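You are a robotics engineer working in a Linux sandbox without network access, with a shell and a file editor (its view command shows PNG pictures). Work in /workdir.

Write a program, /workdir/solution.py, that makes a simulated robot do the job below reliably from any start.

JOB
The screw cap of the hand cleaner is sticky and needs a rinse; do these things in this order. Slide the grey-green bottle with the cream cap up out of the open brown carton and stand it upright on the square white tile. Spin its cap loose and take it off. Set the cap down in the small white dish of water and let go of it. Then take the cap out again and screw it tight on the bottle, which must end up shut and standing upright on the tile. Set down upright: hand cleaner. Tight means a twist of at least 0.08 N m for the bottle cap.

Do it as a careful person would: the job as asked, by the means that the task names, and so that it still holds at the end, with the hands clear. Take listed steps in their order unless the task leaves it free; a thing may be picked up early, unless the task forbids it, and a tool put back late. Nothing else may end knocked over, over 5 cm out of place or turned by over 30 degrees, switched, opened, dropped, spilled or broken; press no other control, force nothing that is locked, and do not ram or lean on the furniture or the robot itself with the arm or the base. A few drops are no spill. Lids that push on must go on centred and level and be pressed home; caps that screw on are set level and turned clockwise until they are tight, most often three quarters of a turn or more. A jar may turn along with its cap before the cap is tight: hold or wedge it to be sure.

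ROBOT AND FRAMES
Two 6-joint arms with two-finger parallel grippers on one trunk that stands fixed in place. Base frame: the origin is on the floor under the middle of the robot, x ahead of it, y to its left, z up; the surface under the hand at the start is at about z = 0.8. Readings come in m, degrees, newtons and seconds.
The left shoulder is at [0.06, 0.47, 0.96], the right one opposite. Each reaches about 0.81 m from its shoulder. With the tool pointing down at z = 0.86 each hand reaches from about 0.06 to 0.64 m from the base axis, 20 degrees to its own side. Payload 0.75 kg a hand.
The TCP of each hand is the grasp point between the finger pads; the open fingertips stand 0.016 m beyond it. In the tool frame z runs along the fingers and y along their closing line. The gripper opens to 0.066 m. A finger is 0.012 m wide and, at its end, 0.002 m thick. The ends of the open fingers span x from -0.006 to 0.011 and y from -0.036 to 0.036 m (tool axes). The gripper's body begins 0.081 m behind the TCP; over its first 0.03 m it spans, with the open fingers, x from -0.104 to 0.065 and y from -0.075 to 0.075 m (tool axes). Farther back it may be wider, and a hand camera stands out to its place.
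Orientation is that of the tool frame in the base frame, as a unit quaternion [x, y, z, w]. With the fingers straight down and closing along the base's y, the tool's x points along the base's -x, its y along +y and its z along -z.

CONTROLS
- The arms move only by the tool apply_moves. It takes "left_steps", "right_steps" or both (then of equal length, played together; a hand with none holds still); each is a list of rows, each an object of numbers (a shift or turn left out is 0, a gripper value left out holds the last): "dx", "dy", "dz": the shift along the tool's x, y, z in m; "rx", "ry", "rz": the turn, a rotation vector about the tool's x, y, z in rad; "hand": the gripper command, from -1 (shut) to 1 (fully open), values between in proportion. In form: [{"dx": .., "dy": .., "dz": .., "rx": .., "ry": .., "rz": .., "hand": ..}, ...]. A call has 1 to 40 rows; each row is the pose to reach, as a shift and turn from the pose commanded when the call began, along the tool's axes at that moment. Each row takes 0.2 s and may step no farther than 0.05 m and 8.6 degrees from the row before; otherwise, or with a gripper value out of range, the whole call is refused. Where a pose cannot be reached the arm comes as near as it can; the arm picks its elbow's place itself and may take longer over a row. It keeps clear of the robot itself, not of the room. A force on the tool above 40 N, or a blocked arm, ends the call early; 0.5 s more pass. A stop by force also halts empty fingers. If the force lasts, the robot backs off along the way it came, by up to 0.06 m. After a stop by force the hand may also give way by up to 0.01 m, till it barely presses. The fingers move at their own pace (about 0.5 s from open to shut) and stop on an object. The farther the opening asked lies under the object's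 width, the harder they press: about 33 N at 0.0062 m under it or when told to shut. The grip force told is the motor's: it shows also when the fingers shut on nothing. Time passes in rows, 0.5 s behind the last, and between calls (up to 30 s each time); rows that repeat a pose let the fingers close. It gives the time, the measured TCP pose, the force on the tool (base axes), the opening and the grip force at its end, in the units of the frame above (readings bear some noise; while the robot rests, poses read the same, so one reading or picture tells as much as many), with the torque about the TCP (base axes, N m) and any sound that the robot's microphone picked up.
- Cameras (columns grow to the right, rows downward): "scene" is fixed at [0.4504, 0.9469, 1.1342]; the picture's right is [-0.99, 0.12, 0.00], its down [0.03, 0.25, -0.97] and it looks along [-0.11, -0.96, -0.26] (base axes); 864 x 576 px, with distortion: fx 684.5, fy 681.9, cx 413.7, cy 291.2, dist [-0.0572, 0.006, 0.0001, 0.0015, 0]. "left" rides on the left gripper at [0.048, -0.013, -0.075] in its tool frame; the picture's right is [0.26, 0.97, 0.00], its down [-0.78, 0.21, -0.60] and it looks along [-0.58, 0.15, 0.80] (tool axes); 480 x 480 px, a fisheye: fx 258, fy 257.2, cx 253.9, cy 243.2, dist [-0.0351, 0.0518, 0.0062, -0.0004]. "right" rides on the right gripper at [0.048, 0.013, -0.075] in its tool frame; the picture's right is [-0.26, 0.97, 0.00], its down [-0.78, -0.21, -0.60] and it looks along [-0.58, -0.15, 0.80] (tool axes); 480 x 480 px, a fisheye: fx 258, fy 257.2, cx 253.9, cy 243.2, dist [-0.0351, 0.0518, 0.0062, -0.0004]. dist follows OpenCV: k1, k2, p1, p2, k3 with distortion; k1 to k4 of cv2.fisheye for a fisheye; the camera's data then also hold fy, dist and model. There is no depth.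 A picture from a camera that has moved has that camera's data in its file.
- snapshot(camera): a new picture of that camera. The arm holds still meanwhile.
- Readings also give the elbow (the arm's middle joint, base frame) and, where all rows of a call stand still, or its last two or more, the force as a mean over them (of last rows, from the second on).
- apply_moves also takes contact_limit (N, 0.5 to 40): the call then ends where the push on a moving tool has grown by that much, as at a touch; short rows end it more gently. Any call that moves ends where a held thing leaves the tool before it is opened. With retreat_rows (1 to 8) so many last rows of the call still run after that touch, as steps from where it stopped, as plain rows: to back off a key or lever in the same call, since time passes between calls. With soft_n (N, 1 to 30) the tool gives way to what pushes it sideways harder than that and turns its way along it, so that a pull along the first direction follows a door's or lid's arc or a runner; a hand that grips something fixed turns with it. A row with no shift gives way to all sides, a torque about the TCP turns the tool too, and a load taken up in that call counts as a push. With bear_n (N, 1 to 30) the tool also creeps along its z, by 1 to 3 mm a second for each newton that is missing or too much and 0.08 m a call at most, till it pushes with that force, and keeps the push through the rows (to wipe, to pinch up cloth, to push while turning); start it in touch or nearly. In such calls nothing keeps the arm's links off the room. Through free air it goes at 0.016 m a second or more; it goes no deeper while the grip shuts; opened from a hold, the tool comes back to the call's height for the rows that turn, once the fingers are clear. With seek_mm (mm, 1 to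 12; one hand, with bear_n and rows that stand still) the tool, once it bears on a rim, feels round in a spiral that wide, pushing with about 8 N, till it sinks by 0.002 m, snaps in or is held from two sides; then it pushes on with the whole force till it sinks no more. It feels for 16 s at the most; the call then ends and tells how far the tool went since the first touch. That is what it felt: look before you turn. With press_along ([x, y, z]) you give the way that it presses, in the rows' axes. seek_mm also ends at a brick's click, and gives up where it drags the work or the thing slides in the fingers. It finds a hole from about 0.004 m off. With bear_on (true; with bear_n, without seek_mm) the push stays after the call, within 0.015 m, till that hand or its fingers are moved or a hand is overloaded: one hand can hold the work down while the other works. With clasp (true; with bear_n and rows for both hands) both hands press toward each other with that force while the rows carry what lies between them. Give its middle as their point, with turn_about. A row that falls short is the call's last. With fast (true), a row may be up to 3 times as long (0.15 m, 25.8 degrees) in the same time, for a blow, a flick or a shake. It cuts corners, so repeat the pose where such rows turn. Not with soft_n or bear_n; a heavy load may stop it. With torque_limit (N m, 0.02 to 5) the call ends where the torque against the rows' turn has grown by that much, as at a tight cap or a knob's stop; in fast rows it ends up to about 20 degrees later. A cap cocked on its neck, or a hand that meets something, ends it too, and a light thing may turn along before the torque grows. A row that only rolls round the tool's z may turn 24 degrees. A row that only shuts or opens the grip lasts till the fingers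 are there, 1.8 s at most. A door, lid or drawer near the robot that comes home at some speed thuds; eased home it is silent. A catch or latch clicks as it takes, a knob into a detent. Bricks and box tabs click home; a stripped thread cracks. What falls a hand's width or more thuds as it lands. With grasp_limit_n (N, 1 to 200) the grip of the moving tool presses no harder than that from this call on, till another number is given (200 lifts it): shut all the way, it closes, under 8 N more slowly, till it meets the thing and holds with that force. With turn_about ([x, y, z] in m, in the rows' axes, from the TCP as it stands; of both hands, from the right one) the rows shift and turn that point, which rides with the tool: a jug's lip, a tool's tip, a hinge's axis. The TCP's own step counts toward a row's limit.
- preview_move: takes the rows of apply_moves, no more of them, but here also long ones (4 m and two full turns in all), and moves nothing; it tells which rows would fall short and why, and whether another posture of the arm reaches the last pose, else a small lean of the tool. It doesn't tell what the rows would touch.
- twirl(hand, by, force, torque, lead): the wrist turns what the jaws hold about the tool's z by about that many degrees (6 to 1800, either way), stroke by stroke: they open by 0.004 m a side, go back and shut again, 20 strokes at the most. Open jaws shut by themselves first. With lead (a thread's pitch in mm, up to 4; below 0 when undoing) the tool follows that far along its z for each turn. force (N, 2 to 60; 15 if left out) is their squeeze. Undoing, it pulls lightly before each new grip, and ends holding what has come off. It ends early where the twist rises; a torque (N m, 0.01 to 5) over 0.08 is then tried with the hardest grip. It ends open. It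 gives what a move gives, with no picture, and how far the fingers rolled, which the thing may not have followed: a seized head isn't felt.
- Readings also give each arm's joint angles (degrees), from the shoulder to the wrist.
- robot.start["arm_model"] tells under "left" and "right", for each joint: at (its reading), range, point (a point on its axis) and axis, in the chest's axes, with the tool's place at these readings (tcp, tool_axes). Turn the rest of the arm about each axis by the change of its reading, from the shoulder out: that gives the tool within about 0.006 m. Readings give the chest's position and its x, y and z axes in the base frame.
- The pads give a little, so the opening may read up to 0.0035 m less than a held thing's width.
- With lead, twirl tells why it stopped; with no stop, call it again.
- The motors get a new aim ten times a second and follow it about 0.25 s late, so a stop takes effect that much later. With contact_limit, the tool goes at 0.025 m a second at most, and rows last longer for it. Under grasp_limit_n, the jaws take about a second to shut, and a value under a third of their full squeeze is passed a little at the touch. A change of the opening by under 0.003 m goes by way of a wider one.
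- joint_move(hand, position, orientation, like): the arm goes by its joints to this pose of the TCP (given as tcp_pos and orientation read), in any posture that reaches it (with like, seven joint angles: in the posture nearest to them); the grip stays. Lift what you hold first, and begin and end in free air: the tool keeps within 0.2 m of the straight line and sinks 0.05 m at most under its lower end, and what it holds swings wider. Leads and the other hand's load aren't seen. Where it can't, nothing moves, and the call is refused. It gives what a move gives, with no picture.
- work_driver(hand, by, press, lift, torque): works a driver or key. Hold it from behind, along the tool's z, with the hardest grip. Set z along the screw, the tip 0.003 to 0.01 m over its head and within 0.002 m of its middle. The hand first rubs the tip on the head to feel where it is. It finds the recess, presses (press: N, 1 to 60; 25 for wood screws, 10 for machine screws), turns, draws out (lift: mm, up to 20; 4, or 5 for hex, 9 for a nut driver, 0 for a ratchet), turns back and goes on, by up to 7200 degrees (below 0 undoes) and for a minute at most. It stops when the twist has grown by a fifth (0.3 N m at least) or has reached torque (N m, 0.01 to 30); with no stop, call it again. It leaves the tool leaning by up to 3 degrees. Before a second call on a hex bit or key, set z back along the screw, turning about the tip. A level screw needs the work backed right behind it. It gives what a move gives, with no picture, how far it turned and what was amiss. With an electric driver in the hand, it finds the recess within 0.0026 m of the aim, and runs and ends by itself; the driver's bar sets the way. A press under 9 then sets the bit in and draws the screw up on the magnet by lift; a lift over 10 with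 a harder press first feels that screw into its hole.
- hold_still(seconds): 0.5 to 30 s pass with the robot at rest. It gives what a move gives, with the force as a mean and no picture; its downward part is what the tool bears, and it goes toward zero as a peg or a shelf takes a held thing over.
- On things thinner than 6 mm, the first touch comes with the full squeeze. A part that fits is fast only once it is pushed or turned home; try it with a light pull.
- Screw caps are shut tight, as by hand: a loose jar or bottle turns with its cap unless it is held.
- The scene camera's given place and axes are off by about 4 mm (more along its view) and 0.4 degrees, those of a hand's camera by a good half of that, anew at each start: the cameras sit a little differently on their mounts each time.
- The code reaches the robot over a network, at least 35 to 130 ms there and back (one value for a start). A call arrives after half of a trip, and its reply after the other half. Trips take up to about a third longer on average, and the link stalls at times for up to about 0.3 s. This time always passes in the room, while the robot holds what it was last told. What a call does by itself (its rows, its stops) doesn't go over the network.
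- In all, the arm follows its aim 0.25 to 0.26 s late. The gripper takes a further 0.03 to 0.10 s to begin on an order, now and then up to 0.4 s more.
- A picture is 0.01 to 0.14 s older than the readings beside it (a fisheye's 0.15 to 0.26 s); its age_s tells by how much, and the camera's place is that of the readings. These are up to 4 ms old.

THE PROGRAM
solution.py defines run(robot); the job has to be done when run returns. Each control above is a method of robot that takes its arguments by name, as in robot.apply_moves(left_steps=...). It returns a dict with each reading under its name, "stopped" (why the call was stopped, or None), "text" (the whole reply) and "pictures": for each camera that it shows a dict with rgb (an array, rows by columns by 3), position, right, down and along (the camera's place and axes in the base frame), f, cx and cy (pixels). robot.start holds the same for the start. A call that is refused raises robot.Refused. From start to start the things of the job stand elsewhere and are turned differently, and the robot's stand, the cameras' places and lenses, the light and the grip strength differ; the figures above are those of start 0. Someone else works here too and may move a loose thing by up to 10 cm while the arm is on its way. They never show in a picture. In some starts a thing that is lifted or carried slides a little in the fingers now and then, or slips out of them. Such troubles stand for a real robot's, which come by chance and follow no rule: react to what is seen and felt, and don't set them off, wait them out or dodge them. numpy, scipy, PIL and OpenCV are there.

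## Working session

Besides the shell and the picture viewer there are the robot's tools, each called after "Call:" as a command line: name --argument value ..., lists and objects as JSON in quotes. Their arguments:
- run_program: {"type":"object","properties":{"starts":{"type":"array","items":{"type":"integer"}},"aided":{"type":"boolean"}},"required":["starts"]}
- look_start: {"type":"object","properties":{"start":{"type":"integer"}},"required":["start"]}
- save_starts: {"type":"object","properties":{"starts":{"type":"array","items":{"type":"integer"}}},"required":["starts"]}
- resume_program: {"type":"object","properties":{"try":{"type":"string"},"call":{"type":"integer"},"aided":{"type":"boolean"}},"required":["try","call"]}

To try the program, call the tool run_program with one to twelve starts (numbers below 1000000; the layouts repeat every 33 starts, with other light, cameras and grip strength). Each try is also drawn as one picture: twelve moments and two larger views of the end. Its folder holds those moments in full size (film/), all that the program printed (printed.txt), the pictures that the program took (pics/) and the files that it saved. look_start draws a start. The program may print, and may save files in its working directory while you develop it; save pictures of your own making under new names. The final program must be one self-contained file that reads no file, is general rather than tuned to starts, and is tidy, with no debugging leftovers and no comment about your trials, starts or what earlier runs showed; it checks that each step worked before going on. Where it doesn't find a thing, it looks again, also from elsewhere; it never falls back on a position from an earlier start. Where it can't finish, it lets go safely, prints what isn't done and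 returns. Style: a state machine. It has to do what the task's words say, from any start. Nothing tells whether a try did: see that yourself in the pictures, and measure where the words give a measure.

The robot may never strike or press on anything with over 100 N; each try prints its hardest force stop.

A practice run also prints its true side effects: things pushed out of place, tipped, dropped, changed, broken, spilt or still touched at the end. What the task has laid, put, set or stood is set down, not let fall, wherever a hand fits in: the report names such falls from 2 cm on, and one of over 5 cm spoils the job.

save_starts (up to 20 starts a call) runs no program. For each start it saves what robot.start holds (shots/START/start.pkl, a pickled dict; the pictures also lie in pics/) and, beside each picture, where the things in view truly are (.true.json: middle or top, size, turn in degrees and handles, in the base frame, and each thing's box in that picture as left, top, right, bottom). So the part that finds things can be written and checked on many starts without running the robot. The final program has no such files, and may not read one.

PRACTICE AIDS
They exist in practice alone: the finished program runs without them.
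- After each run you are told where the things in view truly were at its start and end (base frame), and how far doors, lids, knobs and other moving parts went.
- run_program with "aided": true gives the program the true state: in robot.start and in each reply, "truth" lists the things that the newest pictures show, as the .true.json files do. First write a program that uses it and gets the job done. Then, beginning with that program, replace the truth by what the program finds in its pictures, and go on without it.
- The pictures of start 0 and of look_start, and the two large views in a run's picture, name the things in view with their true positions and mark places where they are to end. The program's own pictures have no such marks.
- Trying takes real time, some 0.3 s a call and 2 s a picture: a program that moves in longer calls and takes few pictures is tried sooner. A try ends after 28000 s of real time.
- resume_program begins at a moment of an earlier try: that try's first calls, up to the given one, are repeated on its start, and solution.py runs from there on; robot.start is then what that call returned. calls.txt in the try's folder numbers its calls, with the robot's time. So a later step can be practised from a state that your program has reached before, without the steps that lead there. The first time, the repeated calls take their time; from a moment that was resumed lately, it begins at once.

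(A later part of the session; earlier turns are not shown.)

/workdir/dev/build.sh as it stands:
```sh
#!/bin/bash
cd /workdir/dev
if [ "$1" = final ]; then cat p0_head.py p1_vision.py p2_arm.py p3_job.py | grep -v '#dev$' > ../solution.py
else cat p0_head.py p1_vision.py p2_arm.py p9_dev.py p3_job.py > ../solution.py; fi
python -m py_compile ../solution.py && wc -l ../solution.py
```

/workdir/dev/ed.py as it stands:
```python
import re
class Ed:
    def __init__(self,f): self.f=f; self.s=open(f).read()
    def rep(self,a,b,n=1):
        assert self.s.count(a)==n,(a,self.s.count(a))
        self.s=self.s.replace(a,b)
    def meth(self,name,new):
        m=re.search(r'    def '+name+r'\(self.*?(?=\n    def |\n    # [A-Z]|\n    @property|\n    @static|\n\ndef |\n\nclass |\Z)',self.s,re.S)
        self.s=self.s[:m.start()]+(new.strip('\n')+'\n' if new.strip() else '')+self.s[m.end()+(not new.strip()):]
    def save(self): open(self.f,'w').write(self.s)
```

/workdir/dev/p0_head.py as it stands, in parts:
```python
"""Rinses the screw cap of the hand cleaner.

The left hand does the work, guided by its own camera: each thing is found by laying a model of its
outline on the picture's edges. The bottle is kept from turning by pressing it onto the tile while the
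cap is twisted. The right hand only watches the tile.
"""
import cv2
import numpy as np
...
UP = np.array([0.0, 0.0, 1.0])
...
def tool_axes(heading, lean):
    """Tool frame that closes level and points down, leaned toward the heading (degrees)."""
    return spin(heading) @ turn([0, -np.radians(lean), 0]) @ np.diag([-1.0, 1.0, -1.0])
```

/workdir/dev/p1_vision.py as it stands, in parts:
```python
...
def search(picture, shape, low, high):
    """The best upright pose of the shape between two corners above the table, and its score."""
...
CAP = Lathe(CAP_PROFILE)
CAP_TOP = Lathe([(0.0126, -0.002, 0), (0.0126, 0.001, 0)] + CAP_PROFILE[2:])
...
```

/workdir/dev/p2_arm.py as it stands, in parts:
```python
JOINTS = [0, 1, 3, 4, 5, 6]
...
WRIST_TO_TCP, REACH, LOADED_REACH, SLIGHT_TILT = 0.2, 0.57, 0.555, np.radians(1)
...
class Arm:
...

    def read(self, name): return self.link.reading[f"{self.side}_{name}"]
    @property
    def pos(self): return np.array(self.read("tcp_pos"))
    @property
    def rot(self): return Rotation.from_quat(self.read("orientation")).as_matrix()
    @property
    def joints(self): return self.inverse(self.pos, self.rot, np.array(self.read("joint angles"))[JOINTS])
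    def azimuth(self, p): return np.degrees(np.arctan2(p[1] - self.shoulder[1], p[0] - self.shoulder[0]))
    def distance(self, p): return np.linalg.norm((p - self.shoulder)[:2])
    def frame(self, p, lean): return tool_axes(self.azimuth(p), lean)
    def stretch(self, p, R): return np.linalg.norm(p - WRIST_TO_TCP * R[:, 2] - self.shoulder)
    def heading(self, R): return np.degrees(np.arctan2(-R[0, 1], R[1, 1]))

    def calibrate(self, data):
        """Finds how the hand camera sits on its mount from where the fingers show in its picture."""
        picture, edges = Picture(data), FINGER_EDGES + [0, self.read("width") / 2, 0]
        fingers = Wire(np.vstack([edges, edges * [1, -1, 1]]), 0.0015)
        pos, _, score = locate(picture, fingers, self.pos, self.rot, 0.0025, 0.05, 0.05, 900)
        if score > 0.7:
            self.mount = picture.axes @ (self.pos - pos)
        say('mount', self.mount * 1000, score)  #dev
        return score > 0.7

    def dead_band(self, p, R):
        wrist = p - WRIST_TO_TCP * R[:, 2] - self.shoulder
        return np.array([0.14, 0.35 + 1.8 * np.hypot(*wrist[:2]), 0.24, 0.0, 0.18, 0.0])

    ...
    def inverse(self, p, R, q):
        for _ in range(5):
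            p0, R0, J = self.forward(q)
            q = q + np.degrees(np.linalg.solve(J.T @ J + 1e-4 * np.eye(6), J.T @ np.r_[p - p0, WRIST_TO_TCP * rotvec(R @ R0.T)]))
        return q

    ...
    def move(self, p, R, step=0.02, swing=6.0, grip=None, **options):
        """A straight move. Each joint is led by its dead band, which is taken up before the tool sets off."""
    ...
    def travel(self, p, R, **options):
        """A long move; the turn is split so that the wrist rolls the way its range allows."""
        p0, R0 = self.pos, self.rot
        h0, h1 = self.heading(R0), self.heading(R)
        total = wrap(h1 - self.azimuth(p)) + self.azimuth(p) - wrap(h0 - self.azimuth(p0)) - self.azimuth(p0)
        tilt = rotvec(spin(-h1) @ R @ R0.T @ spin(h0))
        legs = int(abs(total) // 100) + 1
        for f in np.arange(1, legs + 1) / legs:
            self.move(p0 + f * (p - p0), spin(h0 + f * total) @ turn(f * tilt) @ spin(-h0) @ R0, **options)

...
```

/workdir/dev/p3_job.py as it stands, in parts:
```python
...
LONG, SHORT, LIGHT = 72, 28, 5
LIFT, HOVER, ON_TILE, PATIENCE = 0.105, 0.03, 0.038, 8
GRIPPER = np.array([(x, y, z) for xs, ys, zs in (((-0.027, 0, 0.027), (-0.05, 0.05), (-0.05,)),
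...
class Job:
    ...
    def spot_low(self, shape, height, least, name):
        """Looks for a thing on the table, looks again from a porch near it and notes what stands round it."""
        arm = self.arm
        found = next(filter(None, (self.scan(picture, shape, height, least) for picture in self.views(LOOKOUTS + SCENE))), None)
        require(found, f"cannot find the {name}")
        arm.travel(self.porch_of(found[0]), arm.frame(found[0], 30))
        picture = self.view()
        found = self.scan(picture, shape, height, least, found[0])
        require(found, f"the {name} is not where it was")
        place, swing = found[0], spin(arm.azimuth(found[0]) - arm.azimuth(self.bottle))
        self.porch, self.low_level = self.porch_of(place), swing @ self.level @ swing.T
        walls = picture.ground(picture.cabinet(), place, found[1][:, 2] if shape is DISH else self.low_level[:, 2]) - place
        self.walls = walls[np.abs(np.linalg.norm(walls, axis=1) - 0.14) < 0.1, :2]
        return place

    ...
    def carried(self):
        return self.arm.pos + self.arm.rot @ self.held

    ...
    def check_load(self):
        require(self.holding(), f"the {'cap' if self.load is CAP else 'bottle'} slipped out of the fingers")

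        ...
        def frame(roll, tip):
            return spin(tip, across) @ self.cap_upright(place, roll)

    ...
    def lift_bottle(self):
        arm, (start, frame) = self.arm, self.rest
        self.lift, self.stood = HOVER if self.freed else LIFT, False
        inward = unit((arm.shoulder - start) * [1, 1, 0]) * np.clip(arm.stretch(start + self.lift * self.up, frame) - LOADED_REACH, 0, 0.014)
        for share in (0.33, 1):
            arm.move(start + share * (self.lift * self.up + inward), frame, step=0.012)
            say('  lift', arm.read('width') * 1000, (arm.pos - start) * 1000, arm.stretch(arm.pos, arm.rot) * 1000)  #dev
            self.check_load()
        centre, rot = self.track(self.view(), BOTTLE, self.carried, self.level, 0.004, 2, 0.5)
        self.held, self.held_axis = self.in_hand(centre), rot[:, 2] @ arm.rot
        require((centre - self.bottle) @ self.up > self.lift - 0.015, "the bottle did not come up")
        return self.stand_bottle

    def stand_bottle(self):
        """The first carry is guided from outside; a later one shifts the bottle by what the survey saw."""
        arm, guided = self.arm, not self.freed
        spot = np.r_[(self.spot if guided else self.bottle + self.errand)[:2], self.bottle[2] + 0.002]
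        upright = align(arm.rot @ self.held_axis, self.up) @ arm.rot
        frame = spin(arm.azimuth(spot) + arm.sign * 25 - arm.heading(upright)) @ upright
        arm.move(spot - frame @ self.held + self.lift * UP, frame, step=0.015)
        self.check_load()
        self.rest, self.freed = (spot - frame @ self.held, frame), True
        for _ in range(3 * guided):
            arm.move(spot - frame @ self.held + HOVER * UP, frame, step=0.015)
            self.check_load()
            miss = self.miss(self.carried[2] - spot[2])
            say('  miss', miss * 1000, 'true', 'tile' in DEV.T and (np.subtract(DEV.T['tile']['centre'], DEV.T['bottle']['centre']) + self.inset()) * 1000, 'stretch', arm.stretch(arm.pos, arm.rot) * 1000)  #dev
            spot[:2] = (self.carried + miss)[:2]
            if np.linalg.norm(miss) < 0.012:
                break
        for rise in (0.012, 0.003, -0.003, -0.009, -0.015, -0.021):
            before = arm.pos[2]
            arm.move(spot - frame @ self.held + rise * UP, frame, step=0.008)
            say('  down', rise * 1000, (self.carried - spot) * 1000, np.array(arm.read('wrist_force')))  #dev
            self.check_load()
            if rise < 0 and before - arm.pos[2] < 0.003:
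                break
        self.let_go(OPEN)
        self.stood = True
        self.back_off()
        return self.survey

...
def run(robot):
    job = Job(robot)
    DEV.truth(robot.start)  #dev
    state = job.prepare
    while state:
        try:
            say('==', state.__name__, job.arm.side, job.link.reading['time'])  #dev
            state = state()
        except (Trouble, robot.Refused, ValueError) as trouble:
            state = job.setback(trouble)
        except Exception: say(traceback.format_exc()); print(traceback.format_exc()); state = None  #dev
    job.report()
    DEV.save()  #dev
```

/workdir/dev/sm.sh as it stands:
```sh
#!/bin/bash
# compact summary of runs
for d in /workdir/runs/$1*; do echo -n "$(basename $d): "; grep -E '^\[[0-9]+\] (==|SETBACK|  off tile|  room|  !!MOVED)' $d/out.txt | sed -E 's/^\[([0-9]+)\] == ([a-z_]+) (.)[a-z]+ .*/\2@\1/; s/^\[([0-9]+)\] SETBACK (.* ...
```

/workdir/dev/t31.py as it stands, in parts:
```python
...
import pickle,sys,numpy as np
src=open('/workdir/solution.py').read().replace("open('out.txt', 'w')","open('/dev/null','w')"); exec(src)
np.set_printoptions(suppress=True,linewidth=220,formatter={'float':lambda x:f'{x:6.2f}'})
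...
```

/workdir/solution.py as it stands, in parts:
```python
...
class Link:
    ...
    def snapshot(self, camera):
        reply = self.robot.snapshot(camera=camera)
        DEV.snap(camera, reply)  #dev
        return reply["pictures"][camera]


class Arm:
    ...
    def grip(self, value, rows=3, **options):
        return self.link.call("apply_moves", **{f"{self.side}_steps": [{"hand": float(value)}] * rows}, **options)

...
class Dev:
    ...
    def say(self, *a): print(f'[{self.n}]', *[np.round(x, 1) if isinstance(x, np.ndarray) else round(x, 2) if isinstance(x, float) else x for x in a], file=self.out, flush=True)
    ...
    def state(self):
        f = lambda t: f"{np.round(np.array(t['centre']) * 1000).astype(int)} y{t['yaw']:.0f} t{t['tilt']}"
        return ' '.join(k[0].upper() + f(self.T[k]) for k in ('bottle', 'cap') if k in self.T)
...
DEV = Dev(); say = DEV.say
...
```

Call:
run_program --starts '[1,2,3,7,9,12,17,26]' --aided true

```text
start 1: the program ran to its end; ended at 39 s after 21 calls; force stops 0; side effects: cleaner bottle tipped; picture: runs/034_start1/film.png
truly, at the start (base frame, m): hand cleaner bottle middle [0.495, -0.112, 0.869], turned 66.0 degrees; baking tile top [0.421, 0.102, 0.805], turned -132.0 degrees; bottle cap middle [0.495, -0.112, 0.936], turned 66.0 degrees; mixing dish top [0.507, 0.289, 0.804], turned -39.0 degrees; open carton middle [0.5, -0.12, 0.842], turned 90.0 degrees; baking tile middle [0.421, 0.102, 0.803], turned -132.0 degrees; mixing dish middle [0.507, 0.289, 0.813], turned -39.0 degrees; top left small parts cabinet drawer middle [0.65, 0.38, 1.048], slid to 0.0 (shut 0.0, open 0.125); second left small parts cabinet drawer middle [0.65, 0.38, 0.975], slid to 0.0 (shut 0.0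, open 0.125); marbled clay charm middle [0.649, 0.38, 0.96], turned 180.0 degrees; third left small parts cabinet drawer middle [0.65, 0.38, 0.902], slid to 0.0 (shut 0.0, open 0.125); clay mould pack middle [0.724, -0.242, 0.824], turned -43.0 degrees; marbled clay charm middle [0.649, 0.38, 0.887], turned 140.0 degrees; melamine board middle [0.692, -0.363, 0.802], turned 89.0 degrees
truly, at the end (base frame, m): hand cleaner bottle middle [0.7, 0.017, 0.831], turned 177.0 degrees; baking tile top [0.421, 0.102, 0.805], turned -132.0 degrees; bottle cap middle [0.703, 0.084, 0.831], turned 177.0 degrees; mixing dish top [0.507, 0.289, 0.804], turned -39.0 degrees; open carton middle [0.498, -0.12, 0.842], turned 90.0 degrees; baking tile middle [0.421, 0.102, 0.803], turned -132.0 degrees; top left small parts cabinet drawer middle [0.65, 0.38, 1.048], slid to 0.0 (shut 0.0, open 0.125); second left small parts cabinet drawer middle [0.65, 0.38, 0.975], slid to 0.0 (shut 0.0, open 0.125); marbled clay charm middle [0.649, 0.38, 0.96], turned 180.0 degrees; mixing dish middle [0.507, 0.289, 0.813], turned -39.0 degrees; clay mould pack middle [0.724, -0.242, 0.824], turned -43.0 degrees; third left small parts cabinet drawer middle [0.65, 0.38, 0.902], slid to 0.0 (shut 0.0, open 0.125); marbled clay charm middle [0.649, 0.38, 0.887], turned 140.0 degrees; clear plastic box middle [0.817, 0.005, 0.818], turned 67.0 degrees; copper mica jar middle [0.823, 0.024, 0.819], turned 27.0 degrees; silver mica jar lid middle [0.834, -0.03, 0.819], turned -15.0 degrees
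truly, parts that move: top left small parts cabinet drawer slides from 0 (shut) to 125 (open) mm: 0 at the start, 0 to 0 on the way, 0 at the end; second left small parts cabinet drawer slides from 0 (shut) to 125 (open) mm: 0 at the start, 0 to 0 on the way, 0 at the end; third left small parts cabinet drawer slides from 0 (shut) to 125 (open) mm: 0 at the start, 0 to 0 on the way, 0 at the end
0.25 B[700  17 831] y177 t90 C[703  84 831] y177 t90
Not done: standing the bottle on the tile, rinsing the cap.

start 2: the program ran to its end; ended at 50 s after 25 calls; force stops 0; side effects: cleaner bottle tipped; picture: runs/034_start2/film.png
truly, at the start (base frame, m): hand cleaner bottle middle [0.495, -0.112, 0.869], turned 66.0 degrees; baking tile top [0.397, 0.109, 0.805], turned -142.0 degrees; bottle cap middle [0.495, -0.112, 0.936], turned 66.0 degrees; mixing dish top [0.458, 0.288, 0.804], turned -109.0 degrees; baking tile middle [0.397, 0.109, 0.803], turned -142.0 degrees; mixing dish middle [0.458, 0.288, 0.813], turned -109.0 degrees; open carton middle [0.5, -0.12, 0.842], turned 90.0 degrees
truly, at the end (base frame, m): hand cleaner bottle middle [0.533, -0.015, 0.831], turned 80.0 degrees; baking tile top [0.397, 0.109, 0.805], turned -142.0 degrees; bottle cap middle [0.599, -0.027, 0.831], turned 80.0 degrees; mixing dish top [0.458, 0.288, 0.804], turned -109.0 degrees; baking tile middle [0.397, 0.109, 0.803], turned -142.0 degrees; open carton middle [0.5, -0.12, 0.842], turned 90.0 degrees; top left small parts cabinet drawer middle [0.65, 0.38, 1.048], slid to 0.0 (shut 0.0, open 0.125); mixing dish middle [0.458, 0.288, 0.813], turned -109.0 degrees; top second small parts cabinet drawer middle [0.65, 0.477, 1.048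], slid to 0.0 (shut 0.0, open 0.125); second left small parts cabinet drawer middle [0.65, 0.38, 0.975], slid to 0.0 (shut 0.0, open 0.125); marbled clay charm middle [0.649, 0.38, 0.96], turned 180.0 degrees; second second small parts cabinet drawer middle [0.65, 0.477, 0.975], slid to 0.0 (shut 0.0, open 0.125); marbled clay charm middle [0.649, 0.477, 0.96], turned -170.0 degrees; third left small parts cabinet drawer middle [0.65, 0.38, 0.902], slid to 0.0 (shut 0.0, open 0.125); top third small parts cabinet drawer middle [0.65, 0.574, 1.048], slid to 0.0 (shut 0.0, open 0.125); marbled clay charm middle [0.649, 0.38, 0.887], turned 140.0 degrees
truly, parts that move: top left small parts cabinet drawer slides from 0 (shut) to 125 (open) mm: 0 at the start, 0 to 0 on the way, 0 at the end; top second small parts cabinet drawer slides from 0 (shut) to 125 (open) mm: 0 at the start, 0 to 0 on the way, 0 at the end; second left small parts cabinet drawer slides from 0 (shut) to 125 (open) mm: 0 at the start, 0 to 0 on the way, 0 at the end; second second small parts cabinet drawer slides from 0 (shut) to 125 (open) mm: 0 at the start, 0 to 0 on the way, 0 at the end; third left small parts cabinet drawer slides from 0 (shut) to 125 (open) mm: 0 at the start, 0 to 0 on the way, 0 at the end; top third small parts cabinet drawer slides from 0 (shut) to 125 (open) mm: 0 at the start, 0 to 0 on the way, 0 at the end
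0.7 B[533 -15 831] y80 t90 C[599 -27 831] y80 t90
Not done: standing the bottle on the tile, rinsing the cap.

start 3: the program ran to its end; ended at 56 s after 32 calls; force stops 0; side effects: cleaner bottle tipped; floor carton was pushed out of place; cleaner bottle/cap was dropped, not set down; picture: runs/034_start3/film.png
truly, at the start (base frame, m): hand cleaner bottle middle [0.495, -0.012, 0.869], turned 66.0 degrees; baking tile top [0.386, 0.167, 0.805], turned -9.0 degrees; bottle cap middle [0.495, -0.012, 0.936], turned 66.0 degrees; mixing dish top [0.435, 0.325, 0.804], turned -29.0 degrees; open carton middle [0.5, -0.02, 0.842], turned 90.0 degrees; baking tile middle [0.386, 0.167, 0.803], turned -9.0 degrees; mixing dish middle [0.435, 0.325, 0.813], turned -29.0 degrees; clay mould pack middle [0.724, -0.142, 0.824], turned -43.0 degrees
truly, at the end (base frame, m): hand cleaner bottle middle [0.355, 0.017, 0.831], turned 164.0 degrees; baking tile top [0.386, 0.167, 0.805], turned -9.0 degrees; bottle cap middle [0.337, -0.047, 0.831], turned 164.0 degrees; mixing dish top [0.435, 0.325, 0.804], turned -29.0 degrees; baking tile middle [0.386, 0.167, 0.803], turned -9.0 degrees; open carton middle [0.504, -0.082, 0.842], turned 105.0 degrees; mixing dish middle [0.435, 0.325, 0.813], turned -29.0 degrees; clay mould pack middle [0.724, -0.142, 0.824], turned -43.0 degrees
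0.55 B[355  17 831] y164 t90 C[337 -47 831] y164 t90
Not done: standing the bottle on the tile, rinsing the cap.

start 7: the program ran to its end; ended at 49 s after 27 calls; force stops 0; side effects: cleaner bottle tipped; cleaner bottle/cap was dropped, not set down; picture: runs/034_start7/film.png
truly, at the start (base frame, m): hand cleaner bottle middle [0.495, -0.062, 0.869], turned 66.0 degrees; baking tile top [0.424, 0.121, 0.805], turned -22.0 degrees; bottle cap middle [0.495, -0.062, 0.936], turned 66.0 degrees; mixing dish top [0.422, 0.394, 0.804], turned 99.0 degrees; open carton middle [0.5, -0.07, 0.842], turned 90.0 degrees; baking tile middle [0.424, 0.121, 0.803], turned -22.0 degrees; mixing dish middle [0.422, 0.394, 0.813], turned 99.0 degrees
truly, at the end (base frame, m): hand cleaner bottle middle [0.544, 0.073, 0.833], turned 58.0 degrees; baking tile top [0.424, 0.121, 0.805], turned -22.0 degrees; bottle cap middle [0.599, 0.035, 0.829], turned 58.0 degrees; mixing dish top [0.422, 0.394, 0.804], turned 99.0 degrees; baking tile middle [0.424, 0.121, 0.803], turned -22.0 degrees; open carton middle [0.5, -0.07, 0.842], turned 90.0 degrees; top left small parts cabinet drawer middle [0.65, 0.43, 1.048], slid to 0.0 (shut 0.0, open 0.125); mixing dish middle [0.422, 0.394, 0.813], turned 99.0 degrees; second left small parts cabinet drawer middle [0.65, 0.43, 0.975], slid to 0.0 (shut 0.0, open 0.125); marbled clay charm middle [0.649, 0.43, 0.96], turned 180.0 degrees
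truly, parts that move: top left small parts cabinet drawer slides from 0 (shut) to 125 (open) mm: 0 at the start, 0 to 0 on the way, 0 at the end; second left small parts cabinet drawer slides from 0 (shut) to 125 (open) mm: 0 at the start, 0 to 0 on the way, 0 at the end
1.0 B[544  73 833] y58 t94 C[599  35 829] y58 t94
Not done: standing the bottle on the tile, rinsing the cap.

start 9: the program ran to its end; ended at 48 s after 25 calls; force stops 0; side effects: cleaner bottle tipped; floor carton was pushed out of place; cleaner bottle/cap was dropped, not set down; picture: runs/034_start9/film.png
truly, at the start (base frame, m): hand cleaner bottle middle [0.495, -0.062, 0.869], turned 66.0 degrees; baking tile top [0.41, 0.145, 0.805], turned 89.0 degrees; bottle cap middle [0.495, -0.062, 0.936], turned 66.0 degrees; mixing dish top [0.405, 0.319, 0.804], turned -160.0 degrees; baking tile middle [0.41, 0.145, 0.803], turned 89.0 degrees; mixing dish middle [0.405, 0.319, 0.813], turned -160.0 degrees; open carton middle [0.5, -0.07, 0.842], turned 90.0 degrees
truly, at the end (base frame, m): hand cleaner bottle middle [0.403, -0.007, 0.831], turned 165.0 degrees; baking tile top [0.41, 0.145, 0.805], turned 89.0 degrees; bottle cap middle [0.385, -0.071, 0.831], turned 165.0 degrees; mixing dish top [0.405, 0.319, 0.804], turned -160.0 degrees; baking tile middle [0.41, 0.145, 0.803], turned 89.0 degrees; open carton middle [0.494, -0.137, 0.842], turned 117.0 degrees; mixing dish middle [0.405, 0.319, 0.813], turned -160.0 degrees; clear plastic box middle [0.811, 0.056, 0.818], turned 64.0 degrees; copper mica jar middle [0.818, 0.076, 0.819], turned 25.0 degrees
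0.55 B[403  -7 831] y165 t90 C[385 -71 831] y165 t90
Not done: standing the bottle on the tile, rinsing the cap.

start 12: the program ran to its end; ended at 45 s after 25 calls; force stops 0; side effects: cleaner bottle tipped; cleaner bottle/cap was dropped, not set down; picture: runs/034_start12/film.png
truly, at the start (base frame, m): hand cleaner bottle middle [0.495, -0.112, 0.869], turned 66.0 degrees; baking tile top [0.418, 0.074, 0.805], turned 168.0 degrees; bottle cap middle [0.495, -0.112, 0.936], turned 66.0 degrees; mixing dish top [0.439, 0.288, 0.804], turned 79.0 degrees; baking tile middle [0.418, 0.074, 0.803], turned 168.0 degrees; open carton middle [0.5, -0.12, 0.842], turned 90.0 degrees; mixing dish middle [0.439, 0.288, 0.813], turned 79.0 degrees
truly, at the end (base frame, m): hand cleaner bottle middle [0.465, 0.015, 0.837], turned -3.0 degrees; baking tile top [0.418, 0.074, 0.805], turned 168.0 degrees; bottle cap middle [0.469, 0.082, 0.837], turned -3.0 degrees; mixing dish top [0.439, 0.288, 0.804], turned 79.0 degrees; open carton middle [0.5, -0.123, 0.842], turned 90.0 degrees; baking tile middle [0.418, 0.074, 0.803], turned 168.0 degrees; mixing dish middle [0.439, 0.288, 0.813], turned 79.0 degrees; clay mould pack middle [0.724, -0.242, 0.824], turned -43.0 degrees; clear plastic box middle [0.811, 0.006, 0.818], turned 64.0 degrees; copper mica jar middle [0.818, 0.026, 0.819], turned 25.0 degrees; silver mica jar lid middle [0.827, -0.029, 0.819], turned -17.0 degrees; copper mica jar lid middle [0.823, 0.015, 0.819], turned 25.0 degrees; silver mica jar middle [0.831, -0.017, 0.819], turned -17.0 degrees
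0.25 B[465  15 837] y-3 t90 C[469  82 837] y-3 t90
Not done: standing the bottle on the tile, rinsing the cap.

start 17: the program ran to its end; ended at 43 s after 23 calls; force stops 0; side effects: cleaner bottle tipped; cleaner bottle/cap was dropped, not set down; picture: runs/034_start17/film.png
truly, at the start (base frame, m): hand cleaner bottle middle [0.495, -0.062, 0.869], turned 66.0 degrees; baking tile top [0.367, 0.13, 0.805], turned -16.0 degrees; bottle cap middle [0.495, -0.062, 0.936], turned 66.0 degrees; mixing dish top [0.476, 0.313, 0.804], turned 122.0 degrees; open carton middle [0.5, -0.07, 0.842], turned 90.0 degrees; baking tile middle [0.367, 0.13, 0.803], turned -16.0 degrees; mixing dish middle [0.476, 0.313, 0.813], turned 122.0 degrees
truly, at the end (base frame, m): hand cleaner bottle middle [0.524, 0.064, 0.831], turned 83.0 degrees; baking tile top [0.367, 0.13, 0.805], turned -16.0 degrees; bottle cap middle [0.59, 0.055, 0.831], turned 83.0 degrees; mixing dish top [0.476, 0.313, 0.804], turned 122.0 degrees; open carton middle [0.5, -0.071, 0.842], turned 90.0 degrees; baking tile middle [0.367, 0.13, 0.803], turned -16.0 degrees; mixing dish middle [0.476, 0.313, 0.813], turned 122.0 degrees
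0.55 B[524  64 831] y83 t90 C[590  55 831] y83 t90
Not done: standing the bottle on the tile, rinsing the cap.

start 26: the program ran to its end; ended at 47 s after 22 calls; force stops 0; side effects: cleaner bottle tipped; floor carton was pushed out of place; picture: runs/034_start26/film.png
truly, at the start (base frame, m): hand cleaner bottle middle [0.495, -0.062, 0.869], turned 66.0 degrees; baking tile top [0.403, 0.126, 0.805], turned -73.0 degrees; bottle cap middle [0.495, -0.062, 0.936], turned 66.0 degrees; mixing dish top [0.434, 0.319, 0.804], turned -149.0 degrees; baking tile middle [0.403, 0.126, 0.803], turned -73.0 degrees; mixing dish middle [0.434, 0.319, 0.813], turned -149.0 degrees; open carton middle [0.5, -0.07, 0.842], turned 90.0 degrees
truly, at the end (base frame, m): hand cleaner bottle middle [0.479, 0.012, 0.833], turned 33.0 degrees; baking tile top [0.403, 0.126, 0.805], turned -73.0 degrees; bottle cap middle [0.526, -0.035, 0.829], turned 33.0 degrees; mixing dish top [0.434, 0.319, 0.804], turned -149.0 degrees; baking tile middle [0.403, 0.126, 0.803], turned -73.0 degrees; mixing dish middle [0.434, 0.319, 0.813], turned -149.0 degrees; open carton middle [0.5, -0.121, 0.842], turned 95.0 degrees
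1.0 B[479  12 833] y33 t94 C[526 -35 829] y33 t94
Not done: standing the bottle on the tile, rinsing the cap.
```

```bash
cd /workdir/dev && cat > t38.py <<'E'
import re,glob,sys,numpy as np
np.set_printoptions(suppress=True,precision=1)
for f in sorted(f for a in sys.argv[1:] for f in glob.glob(f'/workdir/runs/{a}*/out.txt')):
    t=open(f).read(); h=lambda x:np.array(re.search(r'hand \[(.*?)\]',x)[1].split(),float)
    a,b=t.split('== seat_cap')[:2]
    last=[l for l in a.split('\n') if 'see CAP_TOP' in l][-1]; caps=np.array([h(l) for l in b.split('== ')[0].split('\n') if 'see CAP ' in l])
    print(f.split('/')[3][9:], h(last), caps[0], 'range', np.ptp(caps,axis=0), re.findall(r'dipped \[(.*?)\]',t))
E
python t38.py 028 029
```

```text
100 [ 1.1 -1.1 12.6] [ 1.9  0.1 12.6] range [0.4 0.1 0.6] ['-1.2 -0.9 12.1']
1000 [ 6.   3.4 13.6] [ 6.2  0.4 12.9] range [0.5 0.5 0.1] [' 3.1  2.3 13.6']
20053 [ 2.5 -0.5 12.4] [ 2.4  0.2 10.9] range [0.3 0.1 0.2] [' 2.   0.5 11.3']
2026 [ 2.7 -0.2 13.3] [ 2.   0.7 13.7] range [0.4 0.5 0.5] [' 0.9 -0.8 10.7']
33 [ 2.1  0.  11.9] [ 3.6  0.1 10.8] range [0.2 0.4 0.2] [' 0.7  0.4 11.5']
330030 [ 4.7  1.3 13.5] [ 3.6  1.1 12.5] range [0.4 0.6 0.8] [' 4.2 -0.1 14.4']
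3314 [ 2.6 -0.6 13.3] [ 1.2  1.  15.5] range [0.3 0.5 0.2] [' 2.3 -2.2 13.6']
334 [ 2.  -1.7 12.3] [ 2.8 -0.7 14.8] range [0.4 0.2 0.3] [' 2.6 -2.  18.2']
5002 [ 2.9  0.  13.7] [ 4.2 -0.3 13. ] range [0.5 0.7 0.6] [' 4.   0.1 13.9']
66027 [ 3.5  2.4 11.5] [ 2.8 -0.2 12.3] range [0.1 0.3 0.4] [' 2.   0.4 11. ']
700001 [ 4.   0.2 13.5] [ 3.7 -0.3 13.2] range [0.7 0.5 0.7] [' 0.1 -1.5 10.7']
9921 [ 1.3  0.8 13.6] [ 1.1 -0.5 14.7] range [0.4 0.3 0.3] [' 3.6 -2.5 10.7']
14 [-0.8  1.3 15.1] [ 0.1  0.  12.4] range [0.1 0.4 0.7] [' 2.2 -1.4 13.7']
26 [ 2.8  0.4 11.3] [ 2.6 -0.5 10.7] range [0.4 0.2 0.3] [' 1.9 -1.  11.7']
5002 [ 5.   0.1 13.4] [ 5.9 -0.4 14.2] range [0.4 0.2 0.1] [' 2.4 -0.9 18.9']
7 [ 2.5 -0.7 11.4] [ 0.3 -0.8 11.4] range [0.5 0.4 0.7] [' 0.3  0.5 10.9']
```

```bash
cd /workdir/dev && sed -i 's/self.lift \* UP, frame, step=0.015)/self.lift * UP, frame)/' p3_job.py && ./build.sh && python - <<'E'
s=open('/workdir/solution.py').read()
s=s.replace("""            miss = self.miss(self.carried[2] - spot[2])
""","""            if not self.setbacks: self.link.snapshot('scene'); say('before', DEV.state()); arm.grip(0.2); arm.grip(-1); self.link.snapshot('scene'); say('after', DEV.state()); self.check_load()
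            miss = self.miss(self.carried[2] - spot[2])
""")
s=s.replace("            state = state()\n","            state = state()\n            if state == job.face_bottle: state = None\n")
s=s.replace("PATIENCE = 0.105, 0.03, 0.038, 8","PATIENCE = 0.105, 0.03, 0.038, 3")
open('/workdir/solution.py','w').write(s)
E
```

```text
1120 ../solution.py
```

Call:
run_program --starts '[2,8,10,26]' --aided true

```text
start 2: the program ran to its end; ended at 112 s after 63 calls; force stops 0; side effects: none; picture: runs/035_start2/film.png
truly, at the start (base frame, m): hand cleaner bottle middle [0.495, -0.112, 0.869], turned 66.0 degrees; baking tile top [0.397, 0.109, 0.805], turned -142.0 degrees; bottle cap middle [0.495, -0.112, 0.936], turned 66.0 degrees; mixing dish top [0.458, 0.288, 0.804], turned -109.0 degrees; baking tile middle [0.397, 0.109, 0.803], turned -142.0 degrees; mixing dish middle [0.458, 0.288, 0.813], turned -109.0 degrees; open carton middle [0.5, -0.12, 0.842], turned 90.0 degrees
truly, at the end (base frame, m): hand cleaner bottle middle [0.397, 0.106, 0.871], turned 84.0 degrees; baking tile top [0.397, 0.109, 0.805], turned -142.0 degrees; bottle cap middle [0.397, 0.106, 0.938], turned 84.0 degrees; mixing dish top [0.458, 0.288, 0.804], turned -109.0 degrees; top left small parts cabinet drawer middle [0.65, 0.38, 1.048], slid to 0.0 (shut 0.0, open 0.125); mixing dish middle [0.458, 0.288, 0.813], turned -109.0 degrees; top second small parts cabinet drawer middle [0.65, 0.477, 1.048], slid to 0.0 (shut 0.0, open 0.125); second left small parts cabinet drawer middle [0.65, 0.38, 0.975], slid to 0.0 (shut 0.0, open 0.125); marbled clay charm middle [0.649, 0.38, 0.96], turned 180.0 degrees; second second small parts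 cabinet drawer middle [0.65, 0.477, 0.975], slid to 0.0 (shut 0.0, open 0.125); marbled clay charm middle [0.649, 0.477, 0.96], turned -170.0 degrees; third left small parts cabinet drawer middle [0.65, 0.38, 0.902], slid to 0.0 (shut 0.0, open 0.125); top third small parts cabinet drawer middle [0.65, 0.574, 1.048], slid to 0.0 (shut 0.0, open 0.125); marbled clay charm middle [0.649, 0.38, 0.887], turned 140.0 degrees; open carton middle [0.5, -0.12, 0.842], turned 90.0 degrees; baking tile middle [0.397, 0.109, 0.803], turned -142.0 degrees
truly, parts that move: top left small parts cabinet drawer slides from 0 (shut) to 125 (open) mm: 0 at the start, 0 to 0 on the way, 0 at the end; top second small parts cabinet drawer slides from 0 (shut) to 125 (open) mm: 0 at the start, 0 to 0 on the way, 0 at the end; second left small parts cabinet drawer slides from 0 (shut) to 125 (open) mm: 0 at the start, 0 to 0 on the way, 0 at the end; second second small parts cabinet drawer slides from 0 (shut) to 125 (open) mm: 0 at the start, 0 to 0 on the way, 0 at the end; third left small parts cabinet drawer slides from 0 (shut) to 125 (open) mm: 0 at the start, 0 to 0 on the way, 0 at the end; top third small parts cabinet drawer slides from 0 (shut) to 125 (open) mm: 0 at the start, 0 to 0 on the way, 0 at the end; bottom left small parts cabinet drawer slides from 0 (shut) to 125 (open) mm: 0 at the start, 0 to 0 on the way, 0 at the end; third second small parts cabinet drawer slides from 0 (shut) to 125 (open) mm: 0 at the start, 0 to 0 on the way, 0 at the end
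Setback: the bottle slipped out of the fingers.
Not done: rinsing the cap.

start 8: the program ran to its end; ended at 104 s after 64 calls; force stops 0; side effects: none; picture: runs/035_start8/film.png
truly, at the start (base frame, m): hand cleaner bottle middle [0.495, -0.062, 0.869], turned 66.0 degrees; baking tile top [0.516, 0.119, 0.805], turned -112.0 degrees; bottle cap middle [0.495, -0.062, 0.936], turned 66.0 degrees; mixing dish top [0.531, 0.298, 0.804], turned 104.0 degrees; open carton middle [0.5, -0.07, 0.842], turned 90.0 degrees; baking tile middle [0.516, 0.119, 0.803], turned -112.0 degrees; mixing dish middle [0.531, 0.298, 0.813], turned 104.0 degrees
truly, at the end (base frame, m): hand cleaner bottle middle [0.496, 0.144, 0.871], turned 100.0 degrees; baking tile top [0.516, 0.119, 0.805], turned -112.0 degrees; bottle cap middle [0.496, 0.144, 0.938], turned 100.0 degrees; mixing dish top [0.531, 0.298, 0.804], turned 104.0 degrees; top left small parts cabinet drawer middle [0.65, 0.43, 1.048], slid to 0.0 (shut 0.0, open 0.125); second left small parts cabinet drawer middle [0.65, 0.43, 0.975], slid to 0.0 (shut 0.0, open 0.125); mixing dish middle [0.531, 0.298, 0.813], turned 104.0 degrees; open carton middle [0.5, -0.07, 0.842], turned 90.0 degrees; third left small parts cabinet drawer middle [0.65, 0.43, 0.902], slid to 0.0 (shut 0.0, open 0.125)
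truly, parts that move: top left small parts cabinet drawer slides from 0 (shut) to 125 (open) mm: 0 at the start, 0 to 0 on the way, 0 at the end; second left small parts cabinet drawer slides from 0 (shut) to 125 (open) mm: 0 at the start, 0 to 0 on the way, 0 at the end; third left small parts cabinet drawer slides from 0 (shut) to 125 (open) mm: 0 at the start, 0 to 0 on the way, 0 at the end; bottom left small parts cabinet drawer slides from 0 (shut) to 125 (open) mm: 0 at the start, 0 to 0 on the way, 0 at the end; bottom second small parts cabinet drawer slides from 0 (shut) to 125 (open) mm: 0 at the start, 0 to 0 on the way, 0 at the end
Setback: the bottle slipped out of the fingers.
Not done: rinsing the cap.

start 10: the program ran to its end; ended at 134 s after 68 calls; force stops 0; side effects: cleaner bottle tipped; cleaner bottle/cap was dropped, not set down; picture: runs/035_start10/film.png
truly, at the start (base frame, m): hand cleaner bottle middle [0.545, -0.062, 0.869], turned 66.0 degrees; baking tile top [0.593, 0.14, 0.805], turned 111.0 degrees; bottle cap middle [0.545, -0.062, 0.936], turned 66.0 degrees; mixing dish top [0.571, 0.351, 0.804], turned 167.0 degrees; open carton middle [0.55, -0.07, 0.842], turned 90.0 degrees; baking tile middle [0.593, 0.14, 0.803], turned 111.0 degrees; mixing dish middle [0.571, 0.351, 0.813], turned 167.0 degrees
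truly, at the end (base frame, m): hand cleaner bottle middle [0.576, 0.029, 0.834], turned -124.0 degrees; baking tile top [0.593, 0.14, 0.805], turned 111.0 degrees; bottle cap middle [0.629, -0.01, 0.827], turned -124.0 degrees; mixing dish top [0.571, 0.351, 0.804], turned 167.0 degrees; open carton middle [0.543, -0.085, 0.842], turned 83.0 degrees
truly, parts that move: top left small parts cabinet drawer slides from 0 (shut) to 125 (open) mm: 0 at the start, 0 to 0 on the way, 0 at the end; second left small parts cabinet drawer slides from 0 (shut) to 125 (open) mm: 0 at the start, 0 to 0 on the way, 0 at the end; top second small parts cabinet drawer slides from 0 (shut) to 125 (open) mm: 0 at the start, 0 to 0 on the way, 0 at the end; second second small parts cabinet drawer slides from 0 (shut) to 125 (open) mm: 0 at the start, 0 to 0 on the way, 0 at the end; third left small parts cabinet drawer slides from 0 (shut) to 125 (open) mm: 0 at the start, 0 to 0 on the way, 0 at the end; bottom left small parts cabinet drawer slides from 0 (shut) to 125 (open) mm: 0 at the start, 0 to 0 on the way, 0 at the end; third second small parts cabinet drawer slides from 0 (shut) to 125 (open) mm: 0 at the start, 0 to 0 on the way, 0 at the end
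Setback: the bottle slipped out of the fingers.
Setback: cannot find the bottle and the tile.
Setback: the bottle is not where it was.
Not done: standing the bottle on the tile, rinsing the cap.

start 26: the program ran to its end; ended at 124 s after 61 calls; force stops 0; side effects: cleaner bottle tipped; cleaner bottle/cap was dropped, not set down; picture: runs/035_start26/film.png
truly, at the start (base frame, m): hand cleaner bottle middle [0.495, -0.062, 0.869], turned 66.0 degrees; baking tile top [0.403, 0.126, 0.805], turned -73.0 degrees; bottle cap middle [0.495, -0.062, 0.936], turned 66.0 degrees; mixing dish top [0.434, 0.319, 0.804], turned -149.0 degrees; baking tile middle [0.403, 0.126, 0.803], turned -73.0 degrees; mixing dish middle [0.434, 0.319, 0.813], turned -149.0 degrees; open carton middle [0.5, -0.07, 0.842], turned 90.0 degrees
truly, at the end (base frame, m): hand cleaner bottle middle [0.497, 0.046, 0.834], turned 39.0 degrees; baking tile top [0.403, 0.126, 0.805], turned -73.0 degrees; bottle cap middle [0.542, -0.004, 0.827], turned 39.0 degrees; mixing dish top [0.434, 0.319, 0.804], turned -149.0 degrees; baking tile middle [0.403, 0.126, 0.803], turned -73.0 degrees; open carton middle [0.5, -0.093, 0.842], turned 89.0 degrees; mixing dish middle [0.434, 0.319, 0.813], turned -149.0 degrees
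Setback: the bottle slipped out of the fingers.
Setback: cannot find the bottle and the tile.
Setback: the bottle is not where it was.
Not done: standing the bottle on the tile, rinsing the cap.
```

```bash
cd /workdir/dev && ./sm.sh 035; grep -h -E 'before|after' /workdir/runs/035*/out.txt | cut -c1-100
```

```text
035_start10:  survey@0 (171:171 [ -48. -202.]) pickB@3 liftB@23 standB@26 MOVED carton [0.55, -0.07, 0.842] [0.543, -0.085, 0.842] **the bottle slipped out of the fingers @32** recover@34 survey@37 **cannot find the bottle and the tile @49** recover@51 survey@52 (237:98 [ -17. -111.]) pickB@62 **the bottle is not where it was @65** give_up@67 
035_start2:  survey@0 (238:234 [ 98. -221.]) pickB@3 liftB@15 standB@18 **the bottle slipped out of the fingers @24** recover@26 survey@29 (12:12 [ 3. 15.]) pickB@35 liftB@50 standB@53 survey@61 (5:2 [ 0. -3.]) 
035_start26:  survey@0 (210:207 [ 92. -188.]) pickB@3 liftB@17 standB@20 MOVED carton [0.5, -0.07, 0.842] [0.5, -0.093, 0.842] **the bottle slipped out of the fingers @26** recover@28 survey@31 **cannot find the bottle and the tile @43** recover@45 survey@46 (72:104 [ 94. -80.]) pickB@55 **the bottle is not where it was @58** give_up@60 
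035_start8:  survey@0 (182:176 [ -21. -181.]) pickB@3 liftB@21 standB@24 **the bottle slipped out of the fingers @30** recover@32 survey@35 (33:35 [16. 31.]) pickB@37 liftB@51 standB@54 survey@62 (27:28 [-20. 25.]) 
[29] before B[552 141 915] y90 t2 C[550 143 982] y90 t2
[32] after B[576  29 834] y-124 t96 C[629 -10 827] y-124 t96
[21] before B[401 121 902] y76 t1 C[401 121 969] y76 t1
[24] after B[400 124 871] y76 t0 C[400 124 938] y76 t0
[23] before B[421 133 915] y85 t2 C[421 134 982] y85 t2
[26] after B[497  46 834] y39 t95 C[542  -4 827] y39 t95
[27] before B[532 150 907] y93 t0 C[531 150 974] y93 t0
[30] after B[532 150 871] y93 t0 C[532 150 938] y93 t0
```

```bash
cd /workdir/dev && python - <<'E'
from ed import Ed
e=Ed('p3_job.py')
e.rep("LIFT, HOVER, ON_TILE, PATIENCE = 0.105, 0.03, 0.038, 8","LIFT, LOW_LIFT, HOVER, ON_TILE, PATIENCE = 0.105, 0.03, 0.022, 0.038, 8")
e.rep("HOVER if self.freed else LIFT","LOW_LIFT if self.freed else LIFT")
e.rep("arm.move(spot - frame @ self.held + HOVER * UP, frame, step=0.015)","arm.move(spot - frame @ self.held + HOVER * UP, frame)")
e.save()
e=Ed('p0_head.py')
s=open('p0_head.py').read()
i=s.index('import cv2')
open('p0_head.py','w').write('''"""Rinses the screw cap of the hand cleaner.

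Each thing is found by laying a model of its outline on a picture's edges, and a hand is steered by what its own
camera shows. The arm that reaches best carries the bottle while the other one watches the tile. The left hand does
all work on the cap; it keeps the bottle from turning by pressing it onto the tile while it twists.
"""
'''+s[i:])
s=open('p2_arm.py').read()
a=s.index("    def read(self, name)"); b=s.index("    def calibrate")
s=s[:a]+'''    def read(self, name):
        return self.link.reading[f"{self.side}_{name}"]

    @property
    def pos(self):
        return np.array(self.read("tcp_pos"))

    @property
    def rot(self):
        return Rotation.from_quat(self.read("orientation")).as_matrix()

    @property
    def joints(self):
        return self.inverse(self.pos, self.rot, np.array(self.read("joint angles"))[JOINTS])

    def azimuth(self, p):
        return np.degrees(np.arctan2(p[1] - self.shoulder[1], p[0] - self.shoulder[0]))

    def distance(self, p):
        return np.linalg.norm((p - self.shoulder)[:2])

    def stretch(self, p, R):
        """How far the wrist is from the shoulder at this pose."""
        return np.linalg.norm(p - WRIST_TO_TCP * R[:, 2] - self.shoulder)

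'''+s[b:]
s=s.replace("self.heading(","heading_of(")
open('p2_arm.py','w').write(s)
s=open('p3_job.py').read().replace("arm.heading(","heading_of(").replace("arm.frame(found[0], 30)","tool_axes(arm.azimuth(found[0]), 30)"); open('p3_job.py','w').write(s)
s=open('p0_head.py').read().rstrip('\n')+'''


def heading_of(frame):
    return np.degrees(np.arctan2(-frame[0, 1], frame[1, 1]))

'''
open('p0_head.py','w').write(s)
E
./build.sh final; awk 'length>125 {print NR": "length": "$0}' ../solution.py; python -m pyflakes ../solution.py 2>&1 | head; grep -n 'arm.frame\|\.heading(' ../solution.py
```

```text
1077 ../solution.py
111: 127:         table = (green > np.percentile(green, 60)) & (blueness < np.percentile(blueness[green > np.percentile(green, 60)], 70))
201: 137:     return (field[..., 0] * (nx * nx - ny * ny) + field[..., 1] * 2 * nx * ny) @ weights / np.maximum(shown, shape.least * weights.sum())
220: 126:         slopes = np.stack([((picture.project(arms + pos + 1e-4 * e) - pixels) * normals).sum(1) / 1e-4 for e in np.eye(3)], 1)
225: 138:             change = np.linalg.solve(slopes.T * trust @ slopes + np.diag(spread ** -2.0), slopes.T * trust @ misses - drift / spread ** 2)
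237: 130:         changes = np.vstack([best, np.repeat(best, draws // 60, 0) + random.normal(size=(draws // 60 * 24, 6)) * spread * jitter])
258: 140:     for cell in np.stack(np.meshgrid(*(np.arange(a + 0.03, b + 0.03, 0.06) for a, b in zip(low[:2], high[:2])), low[2]), -1).reshape(-1, 3):
259: 133:         hits += best(cell, np.eye(3), random.uniform(-1, 1, (2500, 6)) * [0.032, 0.032, 0.02, 0.04, 0.04, np.radians(twist)], 1.5, 6)
262: 127:                 for hit in best(pos, rot, random.normal(size=(250, 6)) * size * np.array([1, 1, 1, 6, 6, twist / 3]), blur, 1)]
263: 139:     fits = [locate(picture, shape, pos, rot, 0.006, 2, 0.1 + twist / 15, 600) for _, pos, rot in sorted(hits, key=lambda hit: -hit[0])[:4]]
264: 132:     return max((fit for fit in fits if likeness(fit[0][None], fit[1][None]) > 0.7), key=lambda fit: fit[2], default=(None, None, 0))
401: 129:             q = q + np.degrees(np.linalg.solve(J.T @ J + 1e-4 * np.eye(6), J.T @ np.r_[p - p0, WRIST_TO_TCP * rotvec(R @ R0.T)]))
504: 127:                                                  ((-0.02, 0.02), (-0.075, -0.05, -0.025, 0.025, 0.05, 0.075), (-0.07, -0.095)),
590: 128:         found = next(filter(None, (self.scan(picture, shape, height, least) for picture in self.views(LOOKOUTS + SCENE))), None)
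661: 134:             frames = [self.level @ tool_axes(arm.azimuth(place) + arm.sign * aside, lean) for place, aside in ((cap, 15), (goal, 25))]
694: 127:         choice = max(((roll, tip) for roll in range(-160, 161, 5) for tip in (0, 4, 8, 12)), key=lambda option: merit(*option))
777: 130:         for picture, least in zip(self.views([near[0], far[0], near[1], far[1], near[0], far[0], *SCENE]), [0.7] * 3 + [0.6] * 4):
792: 135:             self.arm = min(self.arms.values(), key=lambda arm: max(arm.distance(self.bottle), arm.distance(self.bottle + self.errand)))
801: 132:         for back, rise, shift, tilt in [(0.15, 0.03, 0, 0), (0.06, 0.005, 0.008, 2), (0.015, 0, 0.005, 1)] + [(0, 0, 0.004, 1)] * 4:
819: 141:         inward = unit((arm.shoulder - start) * [1, 1, 0]) * np.clip(arm.stretch(start + self.lift * self.up, frame) - LOADED_REACH, 0, 0.014)
1066: 136:         print("Not done: " + ", ".join(missing) + "." if missing else "The cap is rinsed and tight, and the bottle stands on the tile.")
python3.13: No module named pyflakes
```

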